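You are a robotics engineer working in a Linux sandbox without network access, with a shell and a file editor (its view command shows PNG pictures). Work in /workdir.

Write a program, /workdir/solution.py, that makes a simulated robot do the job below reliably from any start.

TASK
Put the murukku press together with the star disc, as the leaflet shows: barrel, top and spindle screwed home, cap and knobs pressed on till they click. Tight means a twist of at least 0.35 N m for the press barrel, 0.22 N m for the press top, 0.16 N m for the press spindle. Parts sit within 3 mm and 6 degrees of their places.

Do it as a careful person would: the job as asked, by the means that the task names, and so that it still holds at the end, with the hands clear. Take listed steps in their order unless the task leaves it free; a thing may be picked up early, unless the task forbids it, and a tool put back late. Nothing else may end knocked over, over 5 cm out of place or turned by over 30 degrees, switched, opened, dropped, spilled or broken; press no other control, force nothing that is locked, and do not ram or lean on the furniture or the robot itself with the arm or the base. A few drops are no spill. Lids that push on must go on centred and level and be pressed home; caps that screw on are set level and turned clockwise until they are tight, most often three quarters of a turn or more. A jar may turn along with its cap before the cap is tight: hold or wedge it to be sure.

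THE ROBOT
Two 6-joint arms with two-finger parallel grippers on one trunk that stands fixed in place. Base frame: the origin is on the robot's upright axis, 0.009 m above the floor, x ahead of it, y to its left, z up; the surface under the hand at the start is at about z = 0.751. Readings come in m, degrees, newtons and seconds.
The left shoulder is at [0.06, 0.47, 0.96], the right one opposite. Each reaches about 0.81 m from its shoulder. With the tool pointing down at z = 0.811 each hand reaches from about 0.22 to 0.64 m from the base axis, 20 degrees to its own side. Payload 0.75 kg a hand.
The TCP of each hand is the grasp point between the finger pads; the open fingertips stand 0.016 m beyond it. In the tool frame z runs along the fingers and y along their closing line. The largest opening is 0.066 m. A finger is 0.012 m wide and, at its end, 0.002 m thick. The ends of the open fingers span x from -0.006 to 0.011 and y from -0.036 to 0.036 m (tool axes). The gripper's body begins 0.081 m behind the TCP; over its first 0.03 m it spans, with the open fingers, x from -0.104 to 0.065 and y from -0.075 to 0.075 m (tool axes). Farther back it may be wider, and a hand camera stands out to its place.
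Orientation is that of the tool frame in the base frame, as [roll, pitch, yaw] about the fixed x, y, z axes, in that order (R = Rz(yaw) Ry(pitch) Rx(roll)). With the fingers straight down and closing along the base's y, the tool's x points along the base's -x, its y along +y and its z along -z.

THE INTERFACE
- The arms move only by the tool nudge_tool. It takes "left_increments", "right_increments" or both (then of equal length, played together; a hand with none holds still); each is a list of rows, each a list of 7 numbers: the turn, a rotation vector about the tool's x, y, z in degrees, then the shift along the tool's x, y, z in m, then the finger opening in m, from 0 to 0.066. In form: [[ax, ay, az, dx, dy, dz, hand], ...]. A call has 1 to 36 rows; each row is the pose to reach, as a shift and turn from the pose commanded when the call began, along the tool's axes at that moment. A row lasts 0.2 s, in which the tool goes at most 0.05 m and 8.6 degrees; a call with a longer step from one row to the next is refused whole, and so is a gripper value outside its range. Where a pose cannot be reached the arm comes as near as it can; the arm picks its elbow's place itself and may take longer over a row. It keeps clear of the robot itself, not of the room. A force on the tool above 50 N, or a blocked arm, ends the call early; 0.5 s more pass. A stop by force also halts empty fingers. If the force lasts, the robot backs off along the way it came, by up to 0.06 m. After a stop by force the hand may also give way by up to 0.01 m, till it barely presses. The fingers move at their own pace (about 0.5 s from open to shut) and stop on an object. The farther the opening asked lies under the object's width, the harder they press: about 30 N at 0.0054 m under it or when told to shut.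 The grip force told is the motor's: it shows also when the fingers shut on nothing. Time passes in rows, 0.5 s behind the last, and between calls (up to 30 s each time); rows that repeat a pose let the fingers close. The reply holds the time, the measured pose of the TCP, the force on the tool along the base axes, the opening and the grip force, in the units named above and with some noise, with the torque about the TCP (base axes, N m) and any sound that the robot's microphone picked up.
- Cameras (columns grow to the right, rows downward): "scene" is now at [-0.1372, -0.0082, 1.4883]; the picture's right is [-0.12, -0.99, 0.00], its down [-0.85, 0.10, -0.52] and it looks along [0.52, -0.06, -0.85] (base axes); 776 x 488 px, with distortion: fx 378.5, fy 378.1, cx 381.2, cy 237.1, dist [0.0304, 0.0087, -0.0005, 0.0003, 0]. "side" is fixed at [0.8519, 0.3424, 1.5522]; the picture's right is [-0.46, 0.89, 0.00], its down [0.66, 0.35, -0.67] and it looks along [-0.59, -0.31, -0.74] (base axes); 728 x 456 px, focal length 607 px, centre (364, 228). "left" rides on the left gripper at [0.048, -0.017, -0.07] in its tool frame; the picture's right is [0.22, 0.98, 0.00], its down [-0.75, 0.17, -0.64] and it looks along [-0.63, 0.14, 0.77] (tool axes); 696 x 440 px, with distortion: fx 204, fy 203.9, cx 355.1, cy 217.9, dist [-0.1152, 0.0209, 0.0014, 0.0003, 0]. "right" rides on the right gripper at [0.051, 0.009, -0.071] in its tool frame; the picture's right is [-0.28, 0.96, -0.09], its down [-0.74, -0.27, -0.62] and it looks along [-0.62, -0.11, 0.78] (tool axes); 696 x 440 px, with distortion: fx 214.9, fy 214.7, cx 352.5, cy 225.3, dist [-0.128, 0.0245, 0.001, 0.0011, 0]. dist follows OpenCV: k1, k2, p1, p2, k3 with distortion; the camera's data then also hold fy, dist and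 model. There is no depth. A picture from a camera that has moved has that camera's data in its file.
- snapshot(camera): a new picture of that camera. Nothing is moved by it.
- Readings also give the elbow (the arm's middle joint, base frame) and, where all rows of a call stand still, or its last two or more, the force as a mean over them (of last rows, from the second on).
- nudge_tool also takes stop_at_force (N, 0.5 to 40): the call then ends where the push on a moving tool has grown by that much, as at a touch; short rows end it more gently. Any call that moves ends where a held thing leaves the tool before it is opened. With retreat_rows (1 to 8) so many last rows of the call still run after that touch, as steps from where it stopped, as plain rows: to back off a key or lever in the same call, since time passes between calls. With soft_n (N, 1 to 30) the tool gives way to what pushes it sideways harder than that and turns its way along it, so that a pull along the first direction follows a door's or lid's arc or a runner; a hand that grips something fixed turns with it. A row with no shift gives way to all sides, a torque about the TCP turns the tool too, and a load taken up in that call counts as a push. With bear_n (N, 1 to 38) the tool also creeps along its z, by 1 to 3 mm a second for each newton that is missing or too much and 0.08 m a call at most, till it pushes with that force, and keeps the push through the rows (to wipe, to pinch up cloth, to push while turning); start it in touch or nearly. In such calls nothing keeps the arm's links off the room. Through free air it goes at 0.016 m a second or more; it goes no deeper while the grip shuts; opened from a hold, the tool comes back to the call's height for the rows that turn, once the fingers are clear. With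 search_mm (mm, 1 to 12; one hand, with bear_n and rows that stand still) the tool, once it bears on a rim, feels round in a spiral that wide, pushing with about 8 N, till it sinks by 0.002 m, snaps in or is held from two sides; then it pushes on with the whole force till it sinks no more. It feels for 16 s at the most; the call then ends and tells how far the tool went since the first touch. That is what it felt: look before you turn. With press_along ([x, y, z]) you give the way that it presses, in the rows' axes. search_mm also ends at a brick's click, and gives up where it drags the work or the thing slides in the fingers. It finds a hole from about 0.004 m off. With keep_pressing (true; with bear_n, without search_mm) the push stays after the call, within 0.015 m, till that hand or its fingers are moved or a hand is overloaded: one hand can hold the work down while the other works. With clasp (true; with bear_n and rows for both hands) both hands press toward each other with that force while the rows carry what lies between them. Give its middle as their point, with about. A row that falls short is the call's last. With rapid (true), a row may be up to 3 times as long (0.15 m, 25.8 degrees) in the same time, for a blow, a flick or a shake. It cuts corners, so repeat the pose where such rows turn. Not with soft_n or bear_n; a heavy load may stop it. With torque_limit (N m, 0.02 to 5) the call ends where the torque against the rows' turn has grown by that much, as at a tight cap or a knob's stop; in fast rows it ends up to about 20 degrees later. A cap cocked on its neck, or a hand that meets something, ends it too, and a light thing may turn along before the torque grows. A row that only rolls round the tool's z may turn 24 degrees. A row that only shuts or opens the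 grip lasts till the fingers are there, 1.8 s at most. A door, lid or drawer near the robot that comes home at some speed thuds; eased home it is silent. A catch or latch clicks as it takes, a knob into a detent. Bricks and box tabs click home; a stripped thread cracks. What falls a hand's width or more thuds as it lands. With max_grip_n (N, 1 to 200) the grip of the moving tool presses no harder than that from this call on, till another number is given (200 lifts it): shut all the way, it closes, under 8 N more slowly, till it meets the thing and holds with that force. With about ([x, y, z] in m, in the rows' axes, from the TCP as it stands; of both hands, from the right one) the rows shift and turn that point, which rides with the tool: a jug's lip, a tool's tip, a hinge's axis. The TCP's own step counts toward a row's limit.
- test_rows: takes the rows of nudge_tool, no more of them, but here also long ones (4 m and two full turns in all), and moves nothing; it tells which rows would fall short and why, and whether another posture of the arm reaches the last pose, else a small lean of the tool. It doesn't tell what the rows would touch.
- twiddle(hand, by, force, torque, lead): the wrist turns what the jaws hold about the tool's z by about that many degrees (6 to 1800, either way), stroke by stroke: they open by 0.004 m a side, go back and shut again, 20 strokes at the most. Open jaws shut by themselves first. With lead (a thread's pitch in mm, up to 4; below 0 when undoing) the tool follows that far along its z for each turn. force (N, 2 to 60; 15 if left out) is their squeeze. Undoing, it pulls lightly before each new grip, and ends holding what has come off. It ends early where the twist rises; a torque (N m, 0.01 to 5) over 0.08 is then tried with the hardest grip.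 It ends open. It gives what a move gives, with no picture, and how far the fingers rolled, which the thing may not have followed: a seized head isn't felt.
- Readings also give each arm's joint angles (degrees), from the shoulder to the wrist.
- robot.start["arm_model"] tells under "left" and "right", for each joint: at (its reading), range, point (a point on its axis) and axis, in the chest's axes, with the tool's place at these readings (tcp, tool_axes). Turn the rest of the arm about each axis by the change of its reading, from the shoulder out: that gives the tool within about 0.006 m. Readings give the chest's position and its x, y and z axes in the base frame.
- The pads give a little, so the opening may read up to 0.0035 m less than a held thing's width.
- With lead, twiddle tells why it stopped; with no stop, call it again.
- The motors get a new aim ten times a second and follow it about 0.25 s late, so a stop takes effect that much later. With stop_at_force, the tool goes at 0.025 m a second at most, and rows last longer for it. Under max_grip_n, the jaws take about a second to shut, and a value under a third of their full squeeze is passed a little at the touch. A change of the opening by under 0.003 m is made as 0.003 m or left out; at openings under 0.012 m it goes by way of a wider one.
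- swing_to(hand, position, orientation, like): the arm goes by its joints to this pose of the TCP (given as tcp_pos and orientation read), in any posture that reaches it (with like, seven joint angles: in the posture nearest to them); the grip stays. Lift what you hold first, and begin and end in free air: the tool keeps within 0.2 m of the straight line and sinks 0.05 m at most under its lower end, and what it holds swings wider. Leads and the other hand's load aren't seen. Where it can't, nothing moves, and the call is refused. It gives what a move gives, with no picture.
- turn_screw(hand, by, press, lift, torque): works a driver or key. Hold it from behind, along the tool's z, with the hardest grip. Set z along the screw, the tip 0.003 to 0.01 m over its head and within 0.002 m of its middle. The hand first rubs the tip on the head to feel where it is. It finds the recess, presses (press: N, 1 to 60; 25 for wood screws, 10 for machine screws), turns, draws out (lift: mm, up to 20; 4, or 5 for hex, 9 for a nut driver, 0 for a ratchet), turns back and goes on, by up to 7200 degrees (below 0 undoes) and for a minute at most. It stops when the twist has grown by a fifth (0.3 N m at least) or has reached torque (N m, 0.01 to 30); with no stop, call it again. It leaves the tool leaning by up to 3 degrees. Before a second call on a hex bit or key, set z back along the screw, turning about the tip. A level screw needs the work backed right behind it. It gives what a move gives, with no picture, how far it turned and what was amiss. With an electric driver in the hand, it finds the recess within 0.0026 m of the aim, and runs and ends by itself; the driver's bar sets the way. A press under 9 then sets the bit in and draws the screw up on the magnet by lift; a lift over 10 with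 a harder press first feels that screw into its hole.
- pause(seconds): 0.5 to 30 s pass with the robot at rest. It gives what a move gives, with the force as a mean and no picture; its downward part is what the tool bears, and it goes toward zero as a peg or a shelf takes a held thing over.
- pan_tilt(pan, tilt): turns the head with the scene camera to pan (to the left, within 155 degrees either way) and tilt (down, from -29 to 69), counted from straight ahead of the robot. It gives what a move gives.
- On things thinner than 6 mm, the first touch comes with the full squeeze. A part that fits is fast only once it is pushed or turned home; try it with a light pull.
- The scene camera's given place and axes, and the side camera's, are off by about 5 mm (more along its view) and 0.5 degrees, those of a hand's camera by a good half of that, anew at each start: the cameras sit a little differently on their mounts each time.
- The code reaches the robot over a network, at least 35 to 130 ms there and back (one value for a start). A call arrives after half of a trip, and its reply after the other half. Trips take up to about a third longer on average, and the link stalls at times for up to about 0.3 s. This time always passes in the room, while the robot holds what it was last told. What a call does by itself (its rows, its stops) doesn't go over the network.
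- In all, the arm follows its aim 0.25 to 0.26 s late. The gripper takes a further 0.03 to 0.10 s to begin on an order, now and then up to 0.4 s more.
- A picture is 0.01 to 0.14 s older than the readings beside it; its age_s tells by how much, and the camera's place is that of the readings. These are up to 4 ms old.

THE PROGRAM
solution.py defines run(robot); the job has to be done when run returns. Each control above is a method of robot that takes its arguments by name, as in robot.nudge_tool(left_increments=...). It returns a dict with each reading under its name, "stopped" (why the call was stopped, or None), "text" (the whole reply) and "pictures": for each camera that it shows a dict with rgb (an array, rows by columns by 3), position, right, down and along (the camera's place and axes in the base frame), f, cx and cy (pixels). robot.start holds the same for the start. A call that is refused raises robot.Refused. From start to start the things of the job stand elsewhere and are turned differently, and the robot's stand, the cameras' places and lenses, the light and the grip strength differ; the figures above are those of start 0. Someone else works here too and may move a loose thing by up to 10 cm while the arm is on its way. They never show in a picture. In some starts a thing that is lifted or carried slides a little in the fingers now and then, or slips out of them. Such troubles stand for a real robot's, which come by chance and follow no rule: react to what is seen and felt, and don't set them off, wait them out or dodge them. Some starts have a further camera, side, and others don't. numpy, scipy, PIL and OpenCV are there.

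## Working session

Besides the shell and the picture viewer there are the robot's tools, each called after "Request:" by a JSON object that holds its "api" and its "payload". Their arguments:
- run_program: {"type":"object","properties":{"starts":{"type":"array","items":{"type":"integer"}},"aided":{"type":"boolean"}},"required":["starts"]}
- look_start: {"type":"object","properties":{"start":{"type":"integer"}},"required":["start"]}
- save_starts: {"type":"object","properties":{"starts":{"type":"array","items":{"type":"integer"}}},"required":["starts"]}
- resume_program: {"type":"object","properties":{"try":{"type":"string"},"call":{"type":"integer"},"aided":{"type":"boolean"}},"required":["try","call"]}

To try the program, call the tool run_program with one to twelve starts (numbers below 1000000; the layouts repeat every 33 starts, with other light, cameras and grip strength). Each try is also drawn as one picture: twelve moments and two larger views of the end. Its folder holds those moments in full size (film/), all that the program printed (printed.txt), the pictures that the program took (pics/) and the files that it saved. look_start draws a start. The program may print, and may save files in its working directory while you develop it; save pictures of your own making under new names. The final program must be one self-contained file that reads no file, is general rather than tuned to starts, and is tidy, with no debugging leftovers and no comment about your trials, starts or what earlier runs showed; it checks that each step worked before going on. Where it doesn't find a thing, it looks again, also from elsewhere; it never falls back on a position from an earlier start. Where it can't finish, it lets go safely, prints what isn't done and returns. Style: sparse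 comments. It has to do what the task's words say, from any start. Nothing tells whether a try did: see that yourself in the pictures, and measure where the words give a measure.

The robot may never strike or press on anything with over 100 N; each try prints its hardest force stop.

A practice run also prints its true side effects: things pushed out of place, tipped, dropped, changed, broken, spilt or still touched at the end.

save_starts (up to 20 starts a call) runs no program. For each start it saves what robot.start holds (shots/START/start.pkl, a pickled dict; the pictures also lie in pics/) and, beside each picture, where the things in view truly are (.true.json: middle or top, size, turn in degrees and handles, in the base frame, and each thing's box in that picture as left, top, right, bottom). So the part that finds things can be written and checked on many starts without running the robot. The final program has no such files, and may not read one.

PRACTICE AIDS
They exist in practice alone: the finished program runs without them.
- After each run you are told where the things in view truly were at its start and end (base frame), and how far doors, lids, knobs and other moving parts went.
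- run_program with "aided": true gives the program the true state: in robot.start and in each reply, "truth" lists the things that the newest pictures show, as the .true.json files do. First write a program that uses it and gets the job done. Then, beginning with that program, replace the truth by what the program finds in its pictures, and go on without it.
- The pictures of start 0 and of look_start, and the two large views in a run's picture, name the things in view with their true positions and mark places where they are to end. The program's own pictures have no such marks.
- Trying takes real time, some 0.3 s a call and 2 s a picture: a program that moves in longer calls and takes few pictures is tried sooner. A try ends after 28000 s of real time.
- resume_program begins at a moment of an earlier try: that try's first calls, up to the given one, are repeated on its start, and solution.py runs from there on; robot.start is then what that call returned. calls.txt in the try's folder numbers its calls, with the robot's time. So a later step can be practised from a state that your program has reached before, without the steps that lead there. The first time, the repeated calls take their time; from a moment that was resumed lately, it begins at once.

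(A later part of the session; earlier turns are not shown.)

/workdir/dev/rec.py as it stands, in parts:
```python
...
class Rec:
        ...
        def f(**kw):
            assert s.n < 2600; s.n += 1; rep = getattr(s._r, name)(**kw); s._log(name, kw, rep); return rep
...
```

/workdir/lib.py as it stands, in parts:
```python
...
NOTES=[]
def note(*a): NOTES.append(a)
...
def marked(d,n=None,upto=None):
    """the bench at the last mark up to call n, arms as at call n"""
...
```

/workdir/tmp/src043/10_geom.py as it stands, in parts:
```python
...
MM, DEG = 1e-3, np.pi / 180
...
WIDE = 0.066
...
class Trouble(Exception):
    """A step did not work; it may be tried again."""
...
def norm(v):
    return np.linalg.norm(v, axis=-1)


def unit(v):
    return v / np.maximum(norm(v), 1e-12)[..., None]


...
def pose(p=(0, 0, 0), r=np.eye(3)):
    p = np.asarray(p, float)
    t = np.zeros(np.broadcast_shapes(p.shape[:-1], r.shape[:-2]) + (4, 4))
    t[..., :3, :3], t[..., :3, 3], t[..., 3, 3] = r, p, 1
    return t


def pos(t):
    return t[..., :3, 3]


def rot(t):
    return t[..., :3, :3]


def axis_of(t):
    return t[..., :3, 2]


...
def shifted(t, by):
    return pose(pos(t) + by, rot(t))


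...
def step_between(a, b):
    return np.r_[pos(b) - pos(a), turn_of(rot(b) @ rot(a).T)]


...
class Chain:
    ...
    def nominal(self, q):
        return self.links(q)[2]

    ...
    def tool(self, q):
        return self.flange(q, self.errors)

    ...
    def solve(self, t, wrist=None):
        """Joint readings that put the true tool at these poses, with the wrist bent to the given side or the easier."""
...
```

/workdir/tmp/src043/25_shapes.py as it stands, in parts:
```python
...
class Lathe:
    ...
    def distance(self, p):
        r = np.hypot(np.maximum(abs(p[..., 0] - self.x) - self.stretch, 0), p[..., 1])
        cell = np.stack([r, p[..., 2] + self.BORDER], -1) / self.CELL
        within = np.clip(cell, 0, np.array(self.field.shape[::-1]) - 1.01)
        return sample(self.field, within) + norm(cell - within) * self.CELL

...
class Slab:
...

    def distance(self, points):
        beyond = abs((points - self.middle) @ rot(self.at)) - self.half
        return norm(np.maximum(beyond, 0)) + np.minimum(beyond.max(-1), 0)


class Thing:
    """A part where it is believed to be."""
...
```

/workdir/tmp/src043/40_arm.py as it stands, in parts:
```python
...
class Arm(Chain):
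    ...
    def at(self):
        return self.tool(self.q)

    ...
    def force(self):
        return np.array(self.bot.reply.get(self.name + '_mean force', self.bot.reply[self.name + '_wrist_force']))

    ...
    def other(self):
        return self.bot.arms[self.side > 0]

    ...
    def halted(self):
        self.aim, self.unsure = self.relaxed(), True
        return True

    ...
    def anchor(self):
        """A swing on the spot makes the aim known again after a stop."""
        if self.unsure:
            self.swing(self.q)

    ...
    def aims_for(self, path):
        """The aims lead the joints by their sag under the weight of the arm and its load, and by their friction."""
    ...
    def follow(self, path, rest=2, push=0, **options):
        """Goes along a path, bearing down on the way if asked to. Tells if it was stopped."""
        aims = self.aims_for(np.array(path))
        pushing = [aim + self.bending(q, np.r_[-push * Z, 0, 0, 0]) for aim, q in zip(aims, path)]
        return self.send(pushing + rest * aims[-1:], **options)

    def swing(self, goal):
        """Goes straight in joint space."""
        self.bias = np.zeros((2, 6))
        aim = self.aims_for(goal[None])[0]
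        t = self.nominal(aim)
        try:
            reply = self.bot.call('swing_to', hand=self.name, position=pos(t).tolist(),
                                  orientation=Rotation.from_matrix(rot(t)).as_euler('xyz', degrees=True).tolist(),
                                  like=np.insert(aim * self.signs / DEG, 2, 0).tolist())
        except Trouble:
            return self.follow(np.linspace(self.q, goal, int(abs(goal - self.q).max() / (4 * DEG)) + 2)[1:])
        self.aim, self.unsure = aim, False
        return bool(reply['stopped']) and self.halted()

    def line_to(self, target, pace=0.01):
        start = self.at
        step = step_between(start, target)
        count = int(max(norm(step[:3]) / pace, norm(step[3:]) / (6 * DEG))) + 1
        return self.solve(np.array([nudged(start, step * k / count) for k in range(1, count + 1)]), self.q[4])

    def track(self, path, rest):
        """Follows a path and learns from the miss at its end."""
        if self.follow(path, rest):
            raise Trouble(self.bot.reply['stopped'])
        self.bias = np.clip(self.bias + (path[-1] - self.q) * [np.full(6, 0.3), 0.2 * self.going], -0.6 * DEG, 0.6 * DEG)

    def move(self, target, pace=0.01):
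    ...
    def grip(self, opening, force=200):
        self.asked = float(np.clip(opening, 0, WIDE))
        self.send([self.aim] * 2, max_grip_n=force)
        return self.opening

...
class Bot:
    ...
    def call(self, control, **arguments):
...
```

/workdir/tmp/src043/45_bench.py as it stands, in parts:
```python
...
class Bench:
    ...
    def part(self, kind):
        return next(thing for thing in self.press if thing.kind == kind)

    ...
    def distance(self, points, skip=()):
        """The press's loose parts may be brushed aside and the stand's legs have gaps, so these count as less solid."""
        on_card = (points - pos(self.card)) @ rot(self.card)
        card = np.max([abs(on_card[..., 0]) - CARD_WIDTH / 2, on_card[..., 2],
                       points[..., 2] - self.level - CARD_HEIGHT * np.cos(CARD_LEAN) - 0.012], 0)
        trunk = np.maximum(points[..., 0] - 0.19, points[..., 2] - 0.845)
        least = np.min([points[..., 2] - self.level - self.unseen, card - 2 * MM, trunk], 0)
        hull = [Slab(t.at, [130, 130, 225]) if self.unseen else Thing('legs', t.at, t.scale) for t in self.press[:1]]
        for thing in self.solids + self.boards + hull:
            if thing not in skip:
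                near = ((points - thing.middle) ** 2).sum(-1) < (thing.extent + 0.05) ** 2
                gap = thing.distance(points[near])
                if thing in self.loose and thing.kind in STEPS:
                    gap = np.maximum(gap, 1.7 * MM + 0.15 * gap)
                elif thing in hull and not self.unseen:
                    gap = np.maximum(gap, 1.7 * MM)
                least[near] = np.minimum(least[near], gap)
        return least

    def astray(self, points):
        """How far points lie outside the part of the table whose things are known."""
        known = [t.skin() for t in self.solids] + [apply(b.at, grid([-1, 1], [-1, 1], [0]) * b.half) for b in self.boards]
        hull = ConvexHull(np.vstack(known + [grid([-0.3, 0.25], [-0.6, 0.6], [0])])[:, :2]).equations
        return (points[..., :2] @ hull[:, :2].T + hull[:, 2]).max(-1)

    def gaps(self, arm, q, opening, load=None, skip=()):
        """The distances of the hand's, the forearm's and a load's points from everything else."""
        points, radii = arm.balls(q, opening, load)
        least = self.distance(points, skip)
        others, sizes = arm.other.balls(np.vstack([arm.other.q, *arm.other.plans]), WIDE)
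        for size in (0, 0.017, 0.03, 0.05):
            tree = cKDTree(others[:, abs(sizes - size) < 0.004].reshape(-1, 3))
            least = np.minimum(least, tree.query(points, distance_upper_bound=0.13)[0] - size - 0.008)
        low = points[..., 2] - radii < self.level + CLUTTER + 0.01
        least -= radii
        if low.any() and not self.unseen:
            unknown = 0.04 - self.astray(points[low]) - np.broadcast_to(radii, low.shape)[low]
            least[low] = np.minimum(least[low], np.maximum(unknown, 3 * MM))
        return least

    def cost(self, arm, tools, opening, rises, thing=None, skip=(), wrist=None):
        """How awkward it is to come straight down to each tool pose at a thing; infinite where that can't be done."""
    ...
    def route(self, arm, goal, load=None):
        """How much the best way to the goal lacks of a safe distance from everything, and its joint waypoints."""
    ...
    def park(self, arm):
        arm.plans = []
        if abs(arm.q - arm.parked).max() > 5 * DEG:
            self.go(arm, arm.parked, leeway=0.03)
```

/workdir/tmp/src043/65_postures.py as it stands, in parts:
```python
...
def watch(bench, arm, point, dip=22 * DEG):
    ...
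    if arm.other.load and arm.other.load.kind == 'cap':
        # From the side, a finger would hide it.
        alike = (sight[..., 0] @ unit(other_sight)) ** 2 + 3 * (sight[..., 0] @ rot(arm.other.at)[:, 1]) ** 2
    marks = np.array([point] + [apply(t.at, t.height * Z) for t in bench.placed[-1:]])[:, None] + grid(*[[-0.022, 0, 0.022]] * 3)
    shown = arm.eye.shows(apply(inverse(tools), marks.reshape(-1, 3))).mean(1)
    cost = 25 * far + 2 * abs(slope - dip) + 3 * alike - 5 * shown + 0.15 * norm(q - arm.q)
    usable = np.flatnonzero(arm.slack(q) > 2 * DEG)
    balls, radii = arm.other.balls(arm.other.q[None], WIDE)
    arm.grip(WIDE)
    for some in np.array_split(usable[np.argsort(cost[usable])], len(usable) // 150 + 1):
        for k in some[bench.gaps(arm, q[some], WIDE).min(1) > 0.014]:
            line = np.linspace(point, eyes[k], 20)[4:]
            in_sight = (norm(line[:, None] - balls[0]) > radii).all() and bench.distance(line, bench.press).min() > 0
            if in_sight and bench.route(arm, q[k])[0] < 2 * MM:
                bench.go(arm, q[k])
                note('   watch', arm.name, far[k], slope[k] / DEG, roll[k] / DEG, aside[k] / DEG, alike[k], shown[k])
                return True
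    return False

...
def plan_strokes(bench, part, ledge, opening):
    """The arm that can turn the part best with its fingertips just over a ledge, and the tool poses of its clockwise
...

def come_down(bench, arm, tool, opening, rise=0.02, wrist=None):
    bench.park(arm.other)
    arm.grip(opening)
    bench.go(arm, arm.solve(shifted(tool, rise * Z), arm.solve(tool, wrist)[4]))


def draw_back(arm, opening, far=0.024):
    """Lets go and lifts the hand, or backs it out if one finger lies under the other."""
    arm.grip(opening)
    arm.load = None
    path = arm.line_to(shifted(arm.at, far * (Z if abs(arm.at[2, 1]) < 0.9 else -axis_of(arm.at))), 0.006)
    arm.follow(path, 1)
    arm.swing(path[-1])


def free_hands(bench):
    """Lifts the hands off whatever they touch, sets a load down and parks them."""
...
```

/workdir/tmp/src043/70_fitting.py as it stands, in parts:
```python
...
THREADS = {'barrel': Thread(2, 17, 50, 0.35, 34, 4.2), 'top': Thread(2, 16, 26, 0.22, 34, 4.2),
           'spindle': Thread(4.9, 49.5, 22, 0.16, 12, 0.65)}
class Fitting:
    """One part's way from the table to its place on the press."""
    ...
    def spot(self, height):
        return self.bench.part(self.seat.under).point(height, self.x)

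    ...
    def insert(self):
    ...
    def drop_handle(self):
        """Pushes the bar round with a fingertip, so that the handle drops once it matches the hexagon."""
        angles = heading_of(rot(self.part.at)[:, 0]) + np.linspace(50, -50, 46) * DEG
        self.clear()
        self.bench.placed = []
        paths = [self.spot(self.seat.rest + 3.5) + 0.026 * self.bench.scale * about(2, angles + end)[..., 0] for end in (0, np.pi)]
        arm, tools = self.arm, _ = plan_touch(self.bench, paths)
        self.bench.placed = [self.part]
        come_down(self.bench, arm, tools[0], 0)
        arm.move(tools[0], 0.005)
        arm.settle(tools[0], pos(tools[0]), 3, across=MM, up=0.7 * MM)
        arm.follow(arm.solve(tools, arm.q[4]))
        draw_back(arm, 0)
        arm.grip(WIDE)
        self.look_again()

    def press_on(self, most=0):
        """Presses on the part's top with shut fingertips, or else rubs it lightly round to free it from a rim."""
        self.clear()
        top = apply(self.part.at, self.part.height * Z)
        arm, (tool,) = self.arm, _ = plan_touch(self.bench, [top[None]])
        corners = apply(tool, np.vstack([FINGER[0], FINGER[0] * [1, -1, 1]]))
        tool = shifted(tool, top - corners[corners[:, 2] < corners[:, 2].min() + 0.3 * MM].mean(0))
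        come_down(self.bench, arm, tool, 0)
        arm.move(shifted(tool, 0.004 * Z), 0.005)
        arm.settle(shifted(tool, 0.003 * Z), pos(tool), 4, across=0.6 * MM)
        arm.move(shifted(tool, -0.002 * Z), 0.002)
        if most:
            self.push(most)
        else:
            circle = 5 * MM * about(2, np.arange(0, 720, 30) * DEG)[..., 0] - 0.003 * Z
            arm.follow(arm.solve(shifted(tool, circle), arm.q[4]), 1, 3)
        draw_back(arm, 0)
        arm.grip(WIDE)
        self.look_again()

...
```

```bash
cd /workdir; cat src/10_geom.py; cat tmp/ed.py; cat mk.sh; cat dev/main.py; cat dev/rec.py; cat lib.py; cat tmp/b17.py; df -h /workdir | tail -1
```

```text
"""Puts the murukku press together with two soft arms, by eye and by touch."""
from collections import namedtuple
from contextlib import suppress
from copy import copy
from functools import cache, cached_property
from itertools import product

import cv2
import numpy as np
from scipy import ndimage, sparse
from scipy.sparse.csgraph import connected_components
from scipy.spatial import ConvexHull, cKDTree
from scipy.spatial.transform import Rotation

MM, DEG = 1e-3, np.pi / 180
X, Y, Z = np.eye(3)
DOWN = np.diag([-1.0, 1.0, -1.0])
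WIDE = 0.066
ROUGH_TABLE = 0.758


class Trouble(Exception):
    """A step did not work; it may be tried again."""


# ---------------------------------------------------------------- geometry

def norm(v):
    return np.linalg.norm(v, axis=-1)


def unit(v):
    return v / np.maximum(norm(v), 1e-12)[..., None]


def wrap(angle, period=2 * np.pi):
    return (angle + period / 2) % period - period / 2


def heading_of(v):
    return np.arctan2(v[..., 1], v[..., 0])


def turn(vector):
    return Rotation.from_rotvec(vector).as_matrix()


def turn_of(matrix):
    return Rotation.from_matrix(matrix).as_rotvec()


def uprighting(axis):
    """The least rotation that makes this axis point up."""
    across = np.cross(axis, Z)
    return turn(unit(across) * np.arctan2(norm(across), axis[2]))


def about(axis, angle):
    """Rotation matrices about coordinate axis 0, 1 or 2."""
    angle = np.asarray(angle, float)
    i, j = (axis + 1) % 3, (axis + 2) % 3
    m = np.zeros(angle.shape + (3, 3))
    m[..., axis, axis] = 1
    m[..., i, i] = m[..., j, j] = np.cos(angle)
    m[..., j, i] = np.sin(angle)
    m[..., i, j] = -m[..., j, i]
    return m


def skew(v):
    return np.cross(np.eye(3), v[..., None, :])


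def pose(p=(0, 0, 0), r=np.eye(3)):
    p = np.asarray(p, float)
    t = np.zeros(np.broadcast_shapes(p.shape[:-1], r.shape[:-2]) + (4, 4))
    t[..., :3, :3], t[..., :3, 3], t[..., 3, 3] = r, p, 1
    return t


def pos(t):
    return t[..., :3, 3]


def rot(t):
    return t[..., :3, :3]


def axis_of(t):
    return t[..., :3, 2]


def inverse(t):
    return np.linalg.inv(t)


def apply(t, points):
    """Points (n, 3) under one pose or a stack of poses."""
    return points @ np.swapaxes(rot(t), -1, -2) + (pos(t)[..., None, :] if np.ndim(points) > 1 else pos(t))


def shifted(t, by):
    return pose(pos(t) + by, rot(t))


def turned(t, r, centre):
    return pose(centre, r) @ pose(-centre) @ t


def nudged(t, step):
    return pose(pos(t) + step[:3], turn(step[3:]) @ rot(t))


def step_between(a, b):
    return np.r_[pos(b) - pos(a), turn_of(rot(b) @ rot(a).T)]


def grid(*axes):
    return np.stack(np.meshgrid(*axes, indexing='ij'), -1).reshape(-1, len(axes))


class Chain:
    """An arm's kinematics, as it is read and as it truly is."""
    # joint zeros, base shift, camera shift, camera tilt
    SPREAD = np.r_[np.array([0.6, 0.4, 0.6, 3, 3, 3]) * DEG, [6 * MM] * 3, [0.25 * MM] * 3, [0.3 * DEG] * 2]

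    def __init__(self, start, name):
        model = start['arm_model'][name]
        points = np.array(model['point'])
        upper = points[3] - points[1]
        self.name = name
        self.side = 1 if name == 'left' else -1
        self.signs = np.array([-self.side, 1, 1, -self.side, 1, -self.side])
        self.shoulder = points[1] + start['chest position']
        self.upper, self.fore = norm(upper), norm(points[5] - points[3])
        self.hand = norm(model['tcp'] - points[5])
        ahead = about(2, -self.side * model['at'][0] * DEG) @ X
        self.crook = np.arctan2(upper @ ahead, upper[2]) - model['at'][1] * DEG
        self.limits = np.delete(model['range'], 2, 0) * DEG
        self.errors, self.askew = np.zeros(len(self.SPREAD)), np.zeros(3)

    def links(self, q):
        """Elbow, wrist and tool pose of the faultless arm."""
        base = about(2, q[..., 0])
        fore = base @ about(1, q[..., 1] + q[..., 2])
        r = fore @ about(2, q[..., 3]) @ about(1, q[..., 4]) @ about(2, q[..., 5])
        elbow = self.shoulder + self.upper * (base @ about(1, q[..., 1] + self.crook))[..., 2]
        wrist = elbow + self.fore * fore[..., 2]
        return elbow, wrist, pose(wrist + self.hand * r[..., 2], r)

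    def nominal(self, q):
        return self.links(q)[2]

    def flange(self, q, errors):
        return shifted(self.nominal(q + errors[:6]), errors[6:9])

    def tool(self, q):
        return self.flange(q, self.errors)

    def camera(self, q, read, errors):
        mount = inverse(self.nominal(q)) @ read
        return self.flange(q, errors) @ nudged(pose(self.askew), np.r_[errors[9:], 0]) @ mount

    def jacobian(self, q):
        t = self.tool(q + np.vstack([np.zeros(6), 1e-5 * np.eye(6)]))
        return np.array([step_between(t[0], b) for b in t[1:]]).T / 1e-5

    def solve(self, t, wrist=None):
        """Joint readings that put the true tool at these poses, with the wrist bent to the given side or the easier."""
        w = pos(t) - self.hand * axis_of(t) - self.errors[6:9] - self.shoulder
        a, b = self.upper, self.fore
        bend = np.arccos(np.clip((norm(w) ** 2 - a * a - b * b) / (2 * a * b), -1, 1))
        heading = np.arctan2(w[..., 1], w[..., 0])
        lift = np.arctan2(norm(w[..., :2]), w[..., 2]) - np.arctan2(b * np.sin(bend), a + b * np.cos(bend))
        m = np.swapaxes(about(2, heading) @ about(1, lift + bend), -1, -2) @ rot(t)
        down, up = (np.stack([heading, lift - self.crook, bend + self.crook,
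                              np.arctan2(s * m[..., 1, 2], s * m[..., 0, 2]), s * np.arccos(np.clip(m[..., 2, 2], -1, 1)),
                              np.arctan2(s * m[..., 2, 1], -s * m[..., 2, 0])], -1) - self.errors[:6] for s in (1, -1))
        if wrist is None:
            wrist = norm(up[..., 3::2] * [1.3, 1]) - norm(down[..., 3::2] * [1.3, 1])
        return np.where(np.asarray(wrist)[..., None] >= 0, down, up)

    def slack(self, q):
        """How far the joints are from their stops, a straight elbow and a straight wrist."""
        stops = np.minimum(q - self.limits[:, 0], self.limits[:, 1] - q) - abs(self.errors[:6])
        return np.min([stops.min(-1) - 3 * DEG, q[..., 2] - self.crook - 16 * DEG, abs(q[..., 4]) - 12 * DEG], 0)

    def joints(self, reply):
        """The joint readings, made finer with the tool's reading."""
        q = np.delete(reply[self.name + '_joint angles'], 2) * self.signs * DEG
        read = pose(reply[self.name + '_tcp_pos'],
                    Rotation.from_euler('xyz', reply[self.name + '_orientation'], degrees=True).as_matrix())
        t = self.nominal(q + np.vstack([np.zeros(6), 1e-5 * np.eye(6)]))
        weight = np.r_[[15.0] * 3, [1.0] * 3]
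        j = np.array([step_between(t[0], b) * weight for b in t[1:]]).T / 1e-5
        return q + np.linalg.solve(j.T @ j + np.eye(6), j.T @ (step_between(t[0], read) * weight))
import re
def sub(f,a,b,n=1):
    f=[x for x in __import__('glob').glob('/workdir/src/%s*'%f)][0] if f[0].isdigit() else f
    s=open(f).read(); assert s.count(a)>=1,('missing',a); assert n==0 or s.count(a)==n,('count',s.count(a),a); open(f,'w').write(s.replace(a,b))
def fun(f,name,new):
    """replace a def (function or method) by new text"""
    f=[x for x in __import__('glob').glob('/workdir/src/%s*'%f)][0]
    s=open(f).read(); m=re.search(r'^( *)def %s\(.*\n(?:(?:\1 +.*)?\n)*'%name,s,re.M); assert m,name
    old=m.group(0); tail=old[len(old.rstrip('\n')):]
    open(f,'w').write(s.replace(old,new.strip('\n')+tail if new else ''))
#!/bin/sh
cd /workdir && cat src/[0-9]*.py dev/rec.py "$@" > solution.py && python -m py_compile solution.py

_B = []
_N = {'stand': 'press stand', 'disc': 'star disc', 'piston': 'press piston', 'handle': 'cross handle', 'barrel': 'press barrel', 'top': 'press top', 'spindle': 'press spindle', 'cap': 'spindle cap', 'knob': 'wooden knob'}
def note(*a):
    b = _B[0]; T = b.bot.robot.truth; x = []
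    if T and a[0].strip() in ('load', 'INSPECT', 'TIGHT', 'TROUBLE', 'stroke'):
        st = [t for t in T if t['name'] == 'press stand']; k = STEPS[min(len(b.press) - 1, 8)]; ps = [t for t in T if t['name'] == _N[k]]
        if st and ps:
            p = max(ps, key=lambda t: t['centre'][2]); x = ['T', np.int32(np.round((np.array(p['centre']) - st[0]['centre']) / MM)), 'y%d t%d' % (p['yaw'], p['tilt']), 'S', np.int32(np.round(np.array(st[0]['centre'][:2]) / MM)), 'y%d' % st[0]['yaw']]
    say(*[np.round(v, 1) if isinstance(v, np.ndarray) else v for v in a], *x)
def _key(r): return 'mark_%d_%d_%d.pkl' % (r['clock'], r['left_tcp_pos'][2] * 1e3, r['right_tcp_pos'][2] * 1e3)
def mark(b, name):
    r = b.bot.call('pause', seconds=.5); tt = lambda l: [(t.kind, t.at, t.scale) for t in l]
    _pk.dump((r['clock'], r['left_tcp_pos'] + r['right_tcp_pos'], b.level, b.scale, b.card, b.front, tt(b.press), tt(b.loose), [(x.at, x.half * 2 / MM) for x in b.boards],
              [{k: getattr(a, k) for k in ('errors', 'askew', 'aim', 'bias', 'going', 'asked', 'white', 'parked')} | {'eye': vars(a.eye) | {'chain': None}} for a in b.bot.arms],
              {k: b.bot.robot.start[k] for k in ('arm_model', 'pictures', 'chest position')}), open('mark_%d.pkl' % b.bot.robot.n, 'wb'))
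def restore(robot):
    import glob
    S = [_pk.load(open(f, 'rb')) for f in glob.glob('/workdir/runs/%s*/mark_*.pkl' % open('/workdir/tmp/from').read().strip())]; r = robot.start
    S = min(S, key=lambda s: abs(s[0] - r['clock']) + 1e3 * norm(np.subtract(s[1], r['left_tcp_pos'] + r['right_tcp_pos']))); say('resumed', S[0], r['clock'])
    r.update(S[-1]); b = Bench(Bot(robot)); b.level, b.scale, b.card, b.front = S[2:6]; b.unseen = 0
    b.press, b.loose = [[Thing(*t) for t in l] for l in S[6:8]]; b.boards = [Slab(*x) for x in S[8]]
    for a, d in zip(b.bot.arms, S[9]): vars(a.eye).update(d.pop('eye')); vars(a).update(d)
    return b
_T0 = _time.time()
cv2.setNumThreads(1)
import fcntl as _fc
_relief, _loose, _lock = relief_of, find_loose, []
def relief_of(*a):
    try:
        _lock.clear(); _lock.append(open('/workdir/src/' + ('10_geom.py', '15_hand.py', '20_view.py')[_os.getpid() % 3])); _fc.flock(_lock[0], _fc.LOCK_EX)
    except OSError as e: say('nolock', e)
    return _relief(*a)
def find_loose(*a):
    r = _loose(*a); _lock.clear(); a[1].grain = None; say('FOUND', r, a[0].bot.robot.n); return r
def run(robot):
    robot = Rec(robot)
    try:
        if robot.start['clock'] > 1: bench = restore(robot); _B.append(bench)
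        else: bench = Bench(Bot(robot)); _B.append(bench); survey(bench); mark(bench, 'survey')
        for kind in STEPS[len(bench.press) - 1:]:
            say('====', kind); Fitting(bench, kind).carry_out(); mark(bench, kind)
        say('ALL DONE')
    except Exception:
        say(*[l for l in _tb.format_exc().split('\n') if '~' not in l and '^' not in l][-5:])

import pickle as _pk, os as _os, traceback as _tb, time as _time
np.set_printoptions(precision=2, suppress=True, linewidth=220)
class Rec:
    def __init__(s, robot):
        s._r = robot; s.Refused = robot.Refused; s.start = dict(robot.start); s.n = 0; s.f = open('log.pkl', 'wb'); s.truth = {}
        s._log('start', {}, s.start)
    def _log(s, name, kw, rep):
        r = dict(rep); r['pictures'] = {c: {k: v for k, v in p.items() if k != 'rgb'} for c, p in (rep.get('pictures') or {}).items()}
        if rep.get('truth'): s.truth = rep['truth']
        _pk.dump((s.n, name, kw, r), s.f); s.f.flush()
    def __getattr__(s, name):
        def f(**kw):
            assert s.n < 2600; s.n += 1; rep = getattr(s._r, name)(**kw); s._log(name, kw, rep); return rep
        return f
_out = open('out.txt', 'w')
def _fmt(x): return "%.3g" % x if isinstance(x, (float, np.floating)) else "(" + " ".join(map(_fmt, x)) + ")" if isinstance(x, (tuple, list)) else str(x)
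def say(*a): print(*map(_fmt, a), file=_out, flush=True)
import glob as _g, pickle, time, sys, os
for _f in sorted(_g.glob('/workdir/src/[0-9]*.py')): exec(compile(open(_f).read(), _f, 'exec'))
np.set_printoptions(precision=2,suppress=True,linewidth=200)
from tmp.tab import load as truth_of
def readlog(dir):
    L=[]; f=open(dir+'/log.pkl','rb')
    while True:
        try: L.append(pickle.load(f))
        except EOFError: break
    files={c:sorted(_g.glob(f'{dir}/pics/*_{c}.png'),key=lambda x:int(os.path.basename(x).split('_')[0])) for c in('left','right','scene','side')}
    for l in L:
        for c,p in l[3]['pictures'].items(): p['file']=files[c].pop(0) if files[c] else None
    return L
def logviews(L,ch):
    V=[]
    for n,name,kw,r in L:
        if 'left_joint angles' in r: last=r
        for c,p in r['pictures'].items():
            if name=='start': continue
            k=ch.get(c); v=View(dict(p,rgb=cv2.imread(p['file'])[...,::-1]),k,k and k.joints(last),k and last[c+'_opening']); v.n=n; v.truth=r.get('truth'); v.file=p['file']; V.append(v)
    return V
def mont(ims,c,f='/workdir/tmp/a.png'):
    H=max(i.shape[0] for i in ims);W=max(i.shape[1] for i in ims);n=-(-len(ims)//c); o=np.zeros((n*H,c*W,3),np.uint8)
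    for k,i in enumerate(ims): o[k//c*H:k//c*H+i.shape[0],k%c*W:k%c*W+i.shape[1]]=i
    cv2.imwrite(f,o[...,::-1])
def surveyed(dir):
    """calibrated survey views, cached"""
    L=readlog(dir); st=L[0][3]; ch={n:Chain(st,n) for n in('left','right')}
    V=logviews(L,ch); V=V[:29]; f=dir+'/cal.pkl'
    if not os.path.exists(f):
        card=find_card(V[0])[0]; r=calibrate(V,list(ch.values()),card); pickle.dump((card,r,[v.pose for v in V],{n:c.errors for n,c in ch.items()}),open(f,'wb'))
    card,r,P,E=pickle.load(open(f,'rb'))
    for v,p in zip(V,P): v.pose=p
    for n in ch: ch[n].errors=E[n]
    for v in V[1:]: v.mask_fingers()
    return V,ch,card_through(r[0],card),r
NAMES={'press stand':'stand','star disc':'disc','pinhole disc':'disc','ribbon disc':'disc','press piston':'piston','cross handle':'handle','press barrel':'barrel','press top':'top','press spindle':'spindle','spindle cap':'cap','wooden knob':'knob','disc board':'tray','spindle board':'board'}
def trues(st):
    o={}
    for t in truth_of(st):
        if t['name'] in NAMES: o.setdefault(NAMES[t['name']],[]).append(t)
    return o
NOTES=[]
def note(*a): NOTES.append(a)
def draw(im,proj,things,eye,col=(255,0,0),sp=.001):
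    for t in things:
        for u in proj(t.edges(eye(t),sp)[0]).round().astype(int):
            if 0<=u[1]<im.shape[0] and 0<=u[0]<im.shape[1]: im[u[1],u[0]]=col
class FR:
    Refused=KeyError; n=0
    def __init__(s,st): s.start=st
def marked(d,n=None,upto=None):
    """the bench at the last mark up to call n, arms as at call n"""
    L=readlog('runs/'+d); st=dict(L[0][3]); n=n or L[-1][0]
    for c,p in st['pictures'].items(): p['rgb']=cv2.imread(p['file'])[...,::-1]
    m=max(k for k in (int(f.split('_')[-1][:-4]) for f in _g.glob('runs/%s/mark_*.pkl'%d)) if k<=n); S=pickle.load(open('runs/%s/mark_%d.pkl'%(d,m),'rb'))
    b=Bench(Bot(FR(st))); b.level,b.scale,b.card,b.front=S[2:6]; b.unseen=0; b.L=L
    b.press,b.loose=[[Thing(*t) for t in l] for l in S[6:8]]; b.boards=[Slab(*x) for x in S[8]]
    b.bot.reply=dict([l[3] for l in L if l[0]<=n and 'left_joint angles' in l[3]][-1])
    for a,e in zip(b.bot.arms,S[9]):
        vars(a.eye).update(e.pop('eye')); vars(a).update(e); a.q=a.joints(b.bot.reply)
        def sw(g,a=a): a.q=g
        a.swing=sw; a.grip=lambda o,a=a:b.bot.reply.__setitem__(a.name+'_opening',o)
    return b
def views_at(b,lo,hi):
    V=[]; ch={a.name:a for a in b.bot.arms}
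    for n,name,kw,r in b.L:
        if 'left_joint angles' in r: last=r
        if name=='snapshot' and lo<=n<=hi and kw['camera'] in ch:
            c=kw['camera']; p=r['pictures'][c]; a=ch[c]; v=View(dict(p,rgb=cv2.imread(p['file'])[...,::-1]),a,a.joints(last),last[c+'_opening']); v.mask_fingers((a.other.tool(a.other.joints(last)),last[a.other.name+'_opening'])); v.n=n; v.truth=r.get('truth'); V.append(v)
    return V
def crop(v,p,k=2,n=300,things=()):
    u=v.project(np.array(p)); M=np.array([[k,0,n/2-k*u[0]],[0,k,n/2-k*u[1]]]); im=cv2.warpAffine(v.rgb,M,(n,n))
    for t in things:
        for q in (v.project(t.edges_in(v,[o for o in things if o is not t])[0])*k+M[:,2]).round().astype(int): cv2.circle(im,tuple(q.tolist()),0,(255,0,0))
    return im
def true_at(b,name,n):
    for l in b.L[::-1]:
        T=[t for t in l[3].get('truth') or [] if name in t['name']]
        if l[0]<=n and T: return T
from lib import *
m=[int(l.split()[2]) for l in open('runs/043_start31/out.txt') if l.startswith('MARK handle')][0]
b=marked('043_start31',m); t=[t for t in b.loose if t.kind=='cap'][0]; print(t.middle,t.tilt/DEG,b.level,pos(b.front),[(x.kind,x.middle) for x in b.loose if norm(x.middle-t.middle)<.1],[(x.middle,x.distance(t.middle)) for x in b.boards])
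arm=b.bot.arms[1]; print(arm.limits/DEG)
for hold in HOLDS['cap']:
    tools=grasps(t,hold,LEANS,np.arange(0,360,15)*DEG); sane=(axis_of(tools)[...,2]<.2)&(abs(tools[...,2,1])<.55); tools=tools[sane]
    q=arm.solve(tools); s=np.min([arm.slack(arm.solve(shifted(tools,r*Z),q[:,4])) for r in (0,.045)],0); print(hold,len(q),(s>0).sum(),s.max()/DEG,q[s.argmax()]/DEG)
    g=b.gaps(arm,q[s>0],opening_for(t,hold,5),skip=[t]); 
    for k in np.argsort(-g.min(1))[:3]:
        P,r=arm.balls(q[s>0][k:k+1],opening_for(t,hold,5)); j=g[k].argmin(); print('  ',g[k,j]/MM,P[0,j],r[j],axis_of(tools[s>0][k]),(t.distance(P[0])-r).min()/MM)
print(plan_grasp(b,t,lambda a,h:0*LEANS).cost,len(free_spots(b,t)))
f=Fitting(b,'cap'); print([f.onward(a,HOLDS['cap'][0]).min() for a in b.bot.arms])
/dev/vda        252G   12G   71G  14% /
```

```bash
cd /workdir; cat > tmp/e44.py <<'EOF'
from tmp.ed import *
# unknown region
sub('45', """            unknown = 0.04 - self.astray(points[low]) - np.broadcast_to(radii, low.shape)[low]
            least[low] = np.minimum(least[low], np.maximum(unknown, 3 * MM))
""", """            # Other things stand behind the leaflet and far to the sides; nearer by, they are merely possible.
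            size = np.broadcast_to(radii, low.shape)[low]
            known = 0.04 - self.astray(points[low]) - size
            before_card = (pos(self.card) - points[low]) @ rot(self.middle)[:, 0] - 0.01 - size
            least[low] = np.minimum(least[low], np.clip(np.minimum(before_card, 3 * MM), known, known + 0.08))
""")
# boards
sub('25', """    def distance(self, points):
        beyond = abs((points - self.middle) @ rot(self.at)) - self.half
""", """    def distance(self, points, inset=0):
        beyond = abs((points - self.middle) @ rot(self.at)) - self.half + inset * (X + Y)
""")
sub('45', '''        """The press's loose parts may be brushed aside and the stand's legs have gaps, so these count as less solid."""
''', '''        """The press's loose parts, the boards' rims and the stand's legs may be brushed, so these count as less solid."""
''')
sub('45', """                elif thing in hull and not self.unseen:
""", """                elif thing in self.boards:
                    gap = np.clip(0.6 * MM, gap, thing.distance(points[near], 5 * MM))
                elif thing in hull and not self.unseen:
""")
# travel in rows
fun('40', 'swing', '''
    def swing(self, goal):
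        """Leaves the way to the robot. Tells if it was stopped."""
        self.bias = np.zeros((2, 6))
        aim = self.aims_for(goal[None])[0]
        t = self.nominal(aim)
        try:
            reply = self.bot.call('swing_to', hand=self.name, position=pos(t).tolist(),
                                  orientation=Rotation.from_matrix(rot(t)).as_euler('xyz', degrees=True).tolist(),
                                  like=np.insert(aim * self.signs / DEG, 2, 0).tolist())
        except Trouble:
            return self.travel(goal)
        self.aim, self.unsure = aim, False
        return bool(reply['stopped']) and self.halted()

    def travel(self, goal):
        """Goes straight in joint space, easing in and out. Tells if it was stopped."""
        line = np.linspace(self.q, goal, 41)
        steps = np.array([step_between(*pair) for pair in zip(self.tool(line[:-1]), self.tool(line[1:]))])
        rows = np.max([norm(steps[:, :3]) / 0.04, norm(steps[:, 3:]) / (7 * DEG), abs(np.diff(line.T)).max(0) / (7 * DEG)], 0)
        count = int(rows.sum()) + 4
        speed = np.minimum(np.minimum(np.arange(count), np.arange(count)[::-1]) + 1, 4)
        shares = np.interp(np.cumsum(speed) / speed.sum() * rows.sum(), np.r_[0, np.cumsum(rows)], np.linspace(0, 1, 41))
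        self.bias = np.zeros((2, 6))
        return self.follow(self.q + np.outer(shares, goal - self.q), 0)
''')
EOF
PYTHONPATH=. python tmp/e44.py; cat src/50_survey.py; grep -n "\.swing(\|\.go(" src/*.py; cat tmp/fs.py; cat show
```

```text
# ---------------------------------------------------------------- looking round

def look_for_card(bot):
    for pan, tilt in ((0, 47), (15, 40), (-15, 40), (0, 55)):
        bot.call('pan_tilt', pan=pan, tilt=tilt)
        bot.call('pause', seconds=0.5)
        view = bot.look()
        card, contrast = find_card(view)
        if contrast > 12:
            return view, card
    raise Trouble('the leaflet is not to be seen')


def steepness(eye, points):
    """The weight of a view for mapping these points from above."""
    return np.clip(unit(eye - points)[..., 2] - 0.62, 0, 1)


def viewpoints(bench, arm, spots, count, heights, marks=None):
    """Varied postures from which the hand's camera covers these spots of the table, and shows the marks."""
    chance, tries = np.random.default_rng(), 90 * count
    p = chance.choice(spots, tries) + chance.uniform([-0.06, -0.06, heights[0]], [0.06, 0.06, heights[1]], (tries, 3))
    yaw, lean, roll = chance.uniform([-100, -38, -28], [100, 28, 28], (tries, 3)).T * DEG
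    q = arm.solve(pose(p, about(2, heading_of(p - arm.shoulder)) @ about(1, -lean) @ about(0, roll) @ about(2, yaw) @ DOWN), 1)
    q = q[arm.slack(q) > 3 * DEG]
    q = q[bench.gaps(arm, q, WIDE).min(1) > 0.025]
    tools = arm.tool(q)
    cover = arm.eye.shows(apply(inverse(tools), spots)) * steepness(pos(tools @ arm.eye.pose)[:, None], spots)
    bonus = 1 if marks is None else 0.3 + np.sqrt(arm.eye.shows(apply(inverse(tools), marks)).mean(1))
    chosen = []
    for lot in np.array_split(np.arange(len(q)), count)[:len(q)]:
        gain = bonus * (cover / (0.15 + cover[chosen].sum(0)) ** 1.5).sum(1)
        chosen.append(lot[gain[lot].argmax()])
    return q[sorted(chosen, key=lambda k: -arm.side * q[k, 0])]


def sweep(bench, arm, postures):
    views = []
    for q in postures:
        bench.go(arm, q)
        views.append(arm.look())
    bench.park(arm)
    return views


def look_round(bench, count):
    views = []
    marks = apply(bench.card, grid(np.linspace(-0.18, 0.18, 6), np.linspace(0.03, 0.27, 4), [0]))
    for arm in bench.bot.arms:
        spots = apply(bench.middle, grid(np.arange(-0.13, 0.22, 0.03), arm.side * np.arange(-0.04, 0.5, 0.03), [0]))
        spots = spots[(spots - pos(bench.card)) @ axis_of(bench.card) > -0.03 if arm.side > 0 else slice(None)]
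        views += sweep(bench, arm, viewpoints(bench, arm, spots, count, (0.16, 0.22), marks))
    return views
src/40_arm.py:83:            self.swing(self.q)
src/45_bench.py:139:            if tight and arm.follow(path[1:tight + 1], 0) or arm.swing(via):
src/45_bench.py:144:                return self.go(arm, goal, load, 0.03, stops + 1)
src/45_bench.py:149:            self.go(arm, arm.parked, leeway=0.03)
src/50_survey.py:42:        bench.go(arm, q)
src/55_find.py:236:        arm.swing(arm.parked)
src/60_grasp.py:100:    bench.go(arm, above)
src/60_grasp.py:182:    bench.go(arm, arm.solve(shifted(tool, 0.04 * Z), arm.solve(tool)[4]), arm.load)
src/65_postures.py:34:                bench.go(arm, q[k])
src/65_postures.py:113:    bench.go(arm, arm.solve(shifted(tool, rise * Z), arm.solve(tool, wrist)[4]))
src/65_postures.py:122:    arm.swing(path[-1])
src/70_fitting.py:113:            bench.go(arm, arm.solve(shifted(tool, self.rises[-1] * Z), arm.solve(tool)[4]), arm.load)
src/70_fitting.py:353:        self.bench.go(arm, arm.solve(tool @ pose(-0.035 * Z), arm.solve(tool)[4]))
"""fs.py run mark lo hi kinds: rerun a search offline"""
from lib import *
import lib, inspect
src=open('src/55_find.py').read()
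src=src[src.index("def rated"):src.index("def find_loose")].replace("        found.append(","        kind in SHOW and merit>.3 and print(\"  \",kind,thing.middle/MM,round(thing.tilt/DEG),\"sc %.2f ag %.2f col %.2f afl %.1f => %.2f\"%(score,thing.agreement(near,bench.solids),miscolour(thing,near),afloat/MM,merit))\n        found.append(")
lib.SHOW=sys.argv[5:]; exec(src,vars(lib))
d=sys.argv[1]; b=marked(d,int(sys.argv[2])); V=views_at(b,int(sys.argv[3]),int(sys.argv[4]))
print(lib.find_loose(b,relief_of(b,V),V))
for t in b.loose: print(t.kind,t.middle/MM,round(t.tilt/DEG))
print([x.middle/MM for x in b.boards])
T={}
for v in V:
    for t in v.truth or []: T[t['name'],round(t['centre'][1],2)]=t
print([(k[0],t['centre'],t['tilt']) for k,t in T.items() if any(s in k[0] for s in lib.SHOW)])
#!/bin/sh
# show RUN[_startN] [pattern to drop]
d=/workdir/runs/$1; [ -d $d ] || d="$d*"
for f in $d/out.txt; do echo "## $f"; grep -v "${2:-likeliest 0\|   press\|   at \|   grip\|watch\|fits}" $f | sed 's/  */ /g'; done
```

```bash
cd /workdir; cat > tmp/e45.py <<'EOF'
from tmp.ed import *
sub('40', """        return self.follow(self.q + np.outer(shares, goal - self.q), 0)
""", """        stopped = self.follow(self.q + np.outer(shares, goal - self.q), 0)
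        return stopped or abs(self.q - goal).max() > 20 * DEG and self.halted()
""")
fun('45', 'go', '''
    def go(self, arm, goal, load=None, leeway=0.018):
        """A stop on the way need not be a touch: at long reach, friction may pass for a force."""
        for allowed in (leeway, 0.03, 0.03):
            arm.anchor()
            lack, way = self.route(arm, goal, load)
            note('   route', -lack / MM) if lack > 2 * MM else 0
            if lack > allowed:
                raise Trouble('there is no free way for the arm')
            if not (any(arm.travel(via) for via in way) or arm.swing(goal)):
                return
            note('STOPPED', self.bot.robot.n, str(self.bot.reply['stopped'])[:70])
            if load and not arm.holding:
                raise Trouble('it slipped out of the fingers')
        raise Trouble('the arm is stopped on its way')
''')
fun('65', 'come_down', '''
def come_to(bench, arm, tool, opening, step=0.02 * Z, wrist=None):
    """Takes the hand to a step short of the tool pose, with the other hand out of the way."""
    bench.park(arm.other)
    arm.grip(opening)
    bench.go(arm, arm.solve(shifted(tool, step), arm.solve(tool, wrist)[4]))
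''')
fun('65', 'draw_back', '''
def draw_back(arm, opening, far=0.024):
    """Lets go and lifts the hand; backs it out if that is out of reach, or if one finger lies under the other."""
    arm.grip(opening)
    arm.load = None
    up = abs(arm.at[2, 1]) < 0.9 and arm.solve(shifted(arm.at, far * Z))[2] > arm.crook + 14 * DEG
    path = arm.line_to(shifted(arm.at, far * (Z if up else -axis_of(arm.at))), 0.006)
    arm.follow(path, 1)
    arm.swing(path[-1])
''')
sub('70', "come_down(self.bench, arm, tools[0], 0)", "come_to(self.bench, arm, tools[0], 0)")
sub('70', "come_down(self.bench, arm, tool, 0)", "come_to(self.bench, arm, tool, 0)")
sub('70', """        arm.grip(WIDE)
        self.bench.go(arm, arm.solve(tool @ pose(-0.035 * Z), arm.solve(tool)[4]))
""", """        come_to(self.bench, arm, tool, WIDE, -0.035 * axis_of(tool))
""")
EOF
PYTHONPATH=. python tmp/e45.py; cat > tmp/b18.py <<'EOF'
from lib import *
import glob
for d in sorted(glob.glob('runs/04[23]_*')):
    d=d[5:]; M={l.split()[1]:int(l.split()[2]) for l in open('runs/%s/out.txt'%d) if l.startswith('MARK')} if os.path.exists('runs/%s/out.txt'%d) else {}
    o=[]
    for prev,kind in (('disc','barrel'),('piston','top'),('top','spindle')):
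        if prev not in M: continue
        b=marked(d,M[prev]); f=Fitting(b,kind); b.loose=[t for t in b.loose if t.kind!=kind]; part=Thing(kind,pose(f.spot(f.seat.rest)),b.scale); b.placed=[part]
        th=THREADS[kind]; op=min(th.width*MM*b.scale+.014,WIDE); rise=part.height-th.ledge*MM+.01
        arm,st=plan_strokes(b,part,th.ledge,op); lean=NOTES[-1][-1]
        T=shifted(st,f.spot(f.seat.rest+4)); aside=np.cross(axis_of(st),unit(f.spot(0)-arm.shoulder))[:,2]; probe=np.argmin(abs(aside[1:-1]))
        up=b.cost(arm,shifted(T,rise*Z),op,[0],wrist=1); bk=b.cost(arm,T@pose(-rise*Z),op,[0],wrist=1)
        s=lambda c:''.join('x' if np.isinf(v) else str(min(int(v*5),9)) for v in c)
        o.append('%s %d p%d %s %s'%(kind[:3],lean,probe,s(up),s(bk)))
    print(d,' | '.join(o[:1]), '|', ' '.join(x.split()[0]+str(x.split()[3].count('x'))+'/'+str(x.split()[4].count('x')) for x in o[1:]))
EOF
./py tmp/b18.py
```

```text
042_start34 bar 0 p0 210000000000000000000000000000000000000000014 210000000000000000000000000000000000000000014 | top0/0 spi45/45
042_start50 bar 24 p7 x4100000000000015x 410000000000000016 | top1/0 spi3/2
042_start51 bar 0 p0 310000000000000000000000000000000000000000013 310000000000000000000000000000000000000000013 | top0/0 spi0/0
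042_start52 bar 18 p8 x7210000000000125xx 720000000000000015x | top1/0 spi3/1
042_start70 bar 0 p0 411111111111111111111111111111111111111111112 411111111111111111111111111111111111111111112 | top0/0 spi18/12
042_start73 bar 0 p0 777xxxxxxxxxxxxxxxxxxxxxxxxxxxxxxxxxxxxxxx777 777xxxxxxxxxxxxxxxxxxxxxxxxxxxxxxxxxxxxxxx777 | top4/4 spi3/2
042_start74 bar 0 p0 21000000000000000000000000000000000000000012 21000000000000000000000000000000000000000012 | top0/0 spi0/0
042_start75 bar 29 p9 x610000000000000014x x100000000000000001x | top1/0 spi2/1
042_start77 bar 0 p0 31000000000000000000000000000000000000000002 31000000000000000000000000000000000000000002 | top0/0 spi13/13
042_start78 bar 0 p0 xxxxxxxxxxxxxxxxxxxxxxxxxxxxxxxxxxxxxxxxxxxxx xxxxxxxxxxxxxxxxxxxxxxxxxxxxxxxxxxxxxxxxxxxxx | top3/2 spi3/2
042_start80 bar 0 p0 20000000000000000000000000000000000000000002 20000000000000000000000000000000000000000002 | top0/0 spi0/0
042_start82 bar 29 p5 x310000000014x 10000000000001 | 
043_start20 bar 0 p0 210000000000000000000000000000000000000000014 210000000000000000000000000000000000000000014 | top0/0 spi0/0
043_start21 bar 0 p0 21000000000000000000000000000000000000000012 21000000000000000000000000000000000000000012 | top0/0 spi0/0
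043_start22 bar 0 p0 200000000000000000000000000000000000000000014 200000000000000000000000000000000000000000014 | top0/0 spi45/45
043_start23 bar 12 p9 xxxx42211111111236xxx xx63110000000000124xx | top2/1 spi3/1
043_start24 bar 0 p0 xxxxxxxxxxxxxxxxxxxxxxxxxxxxxxxxxxxxxxxxxxxx xxxxxxxxxxxxxxxxxxxxxxxxxxxxxxxxxxxxxxxxxxxx | top2/1 spi3/1
043_start26 bar 0 p0 310000000000000000000000000000000000000000014 310000000000000000000000000000000000000000014 | top0/0 spi0/0
043_start27 bar 24 p7 xx521000000113xx x100000000000015 | 
043_start28 bar 0 p0 310000000000000000000000000000000000000000013 310000000000000000000000000000000000000000013 | top0/0 spi0/0
043_start29 bar 0 p0 xxxxxxxxxxxxxxxxxxxxxxxxxxxxxxxxxxxxxxxxxxxxx xxxxxxxxxxxxxxxxxxxxxxxxxxxxxxxxxxxxxxxxxxxxx | top0/0 spi0/0
043_start30 bar 0 p0 410000000000000000000000000000000000000000014 410000000000000000000000000000000000000000014 | top0/0 spi0/0
043_start31 bar 0 p0 210000000000000000000000000000000000000000015 210000000000000000000000000000000000000000015 | top0/0 spi0/0
```

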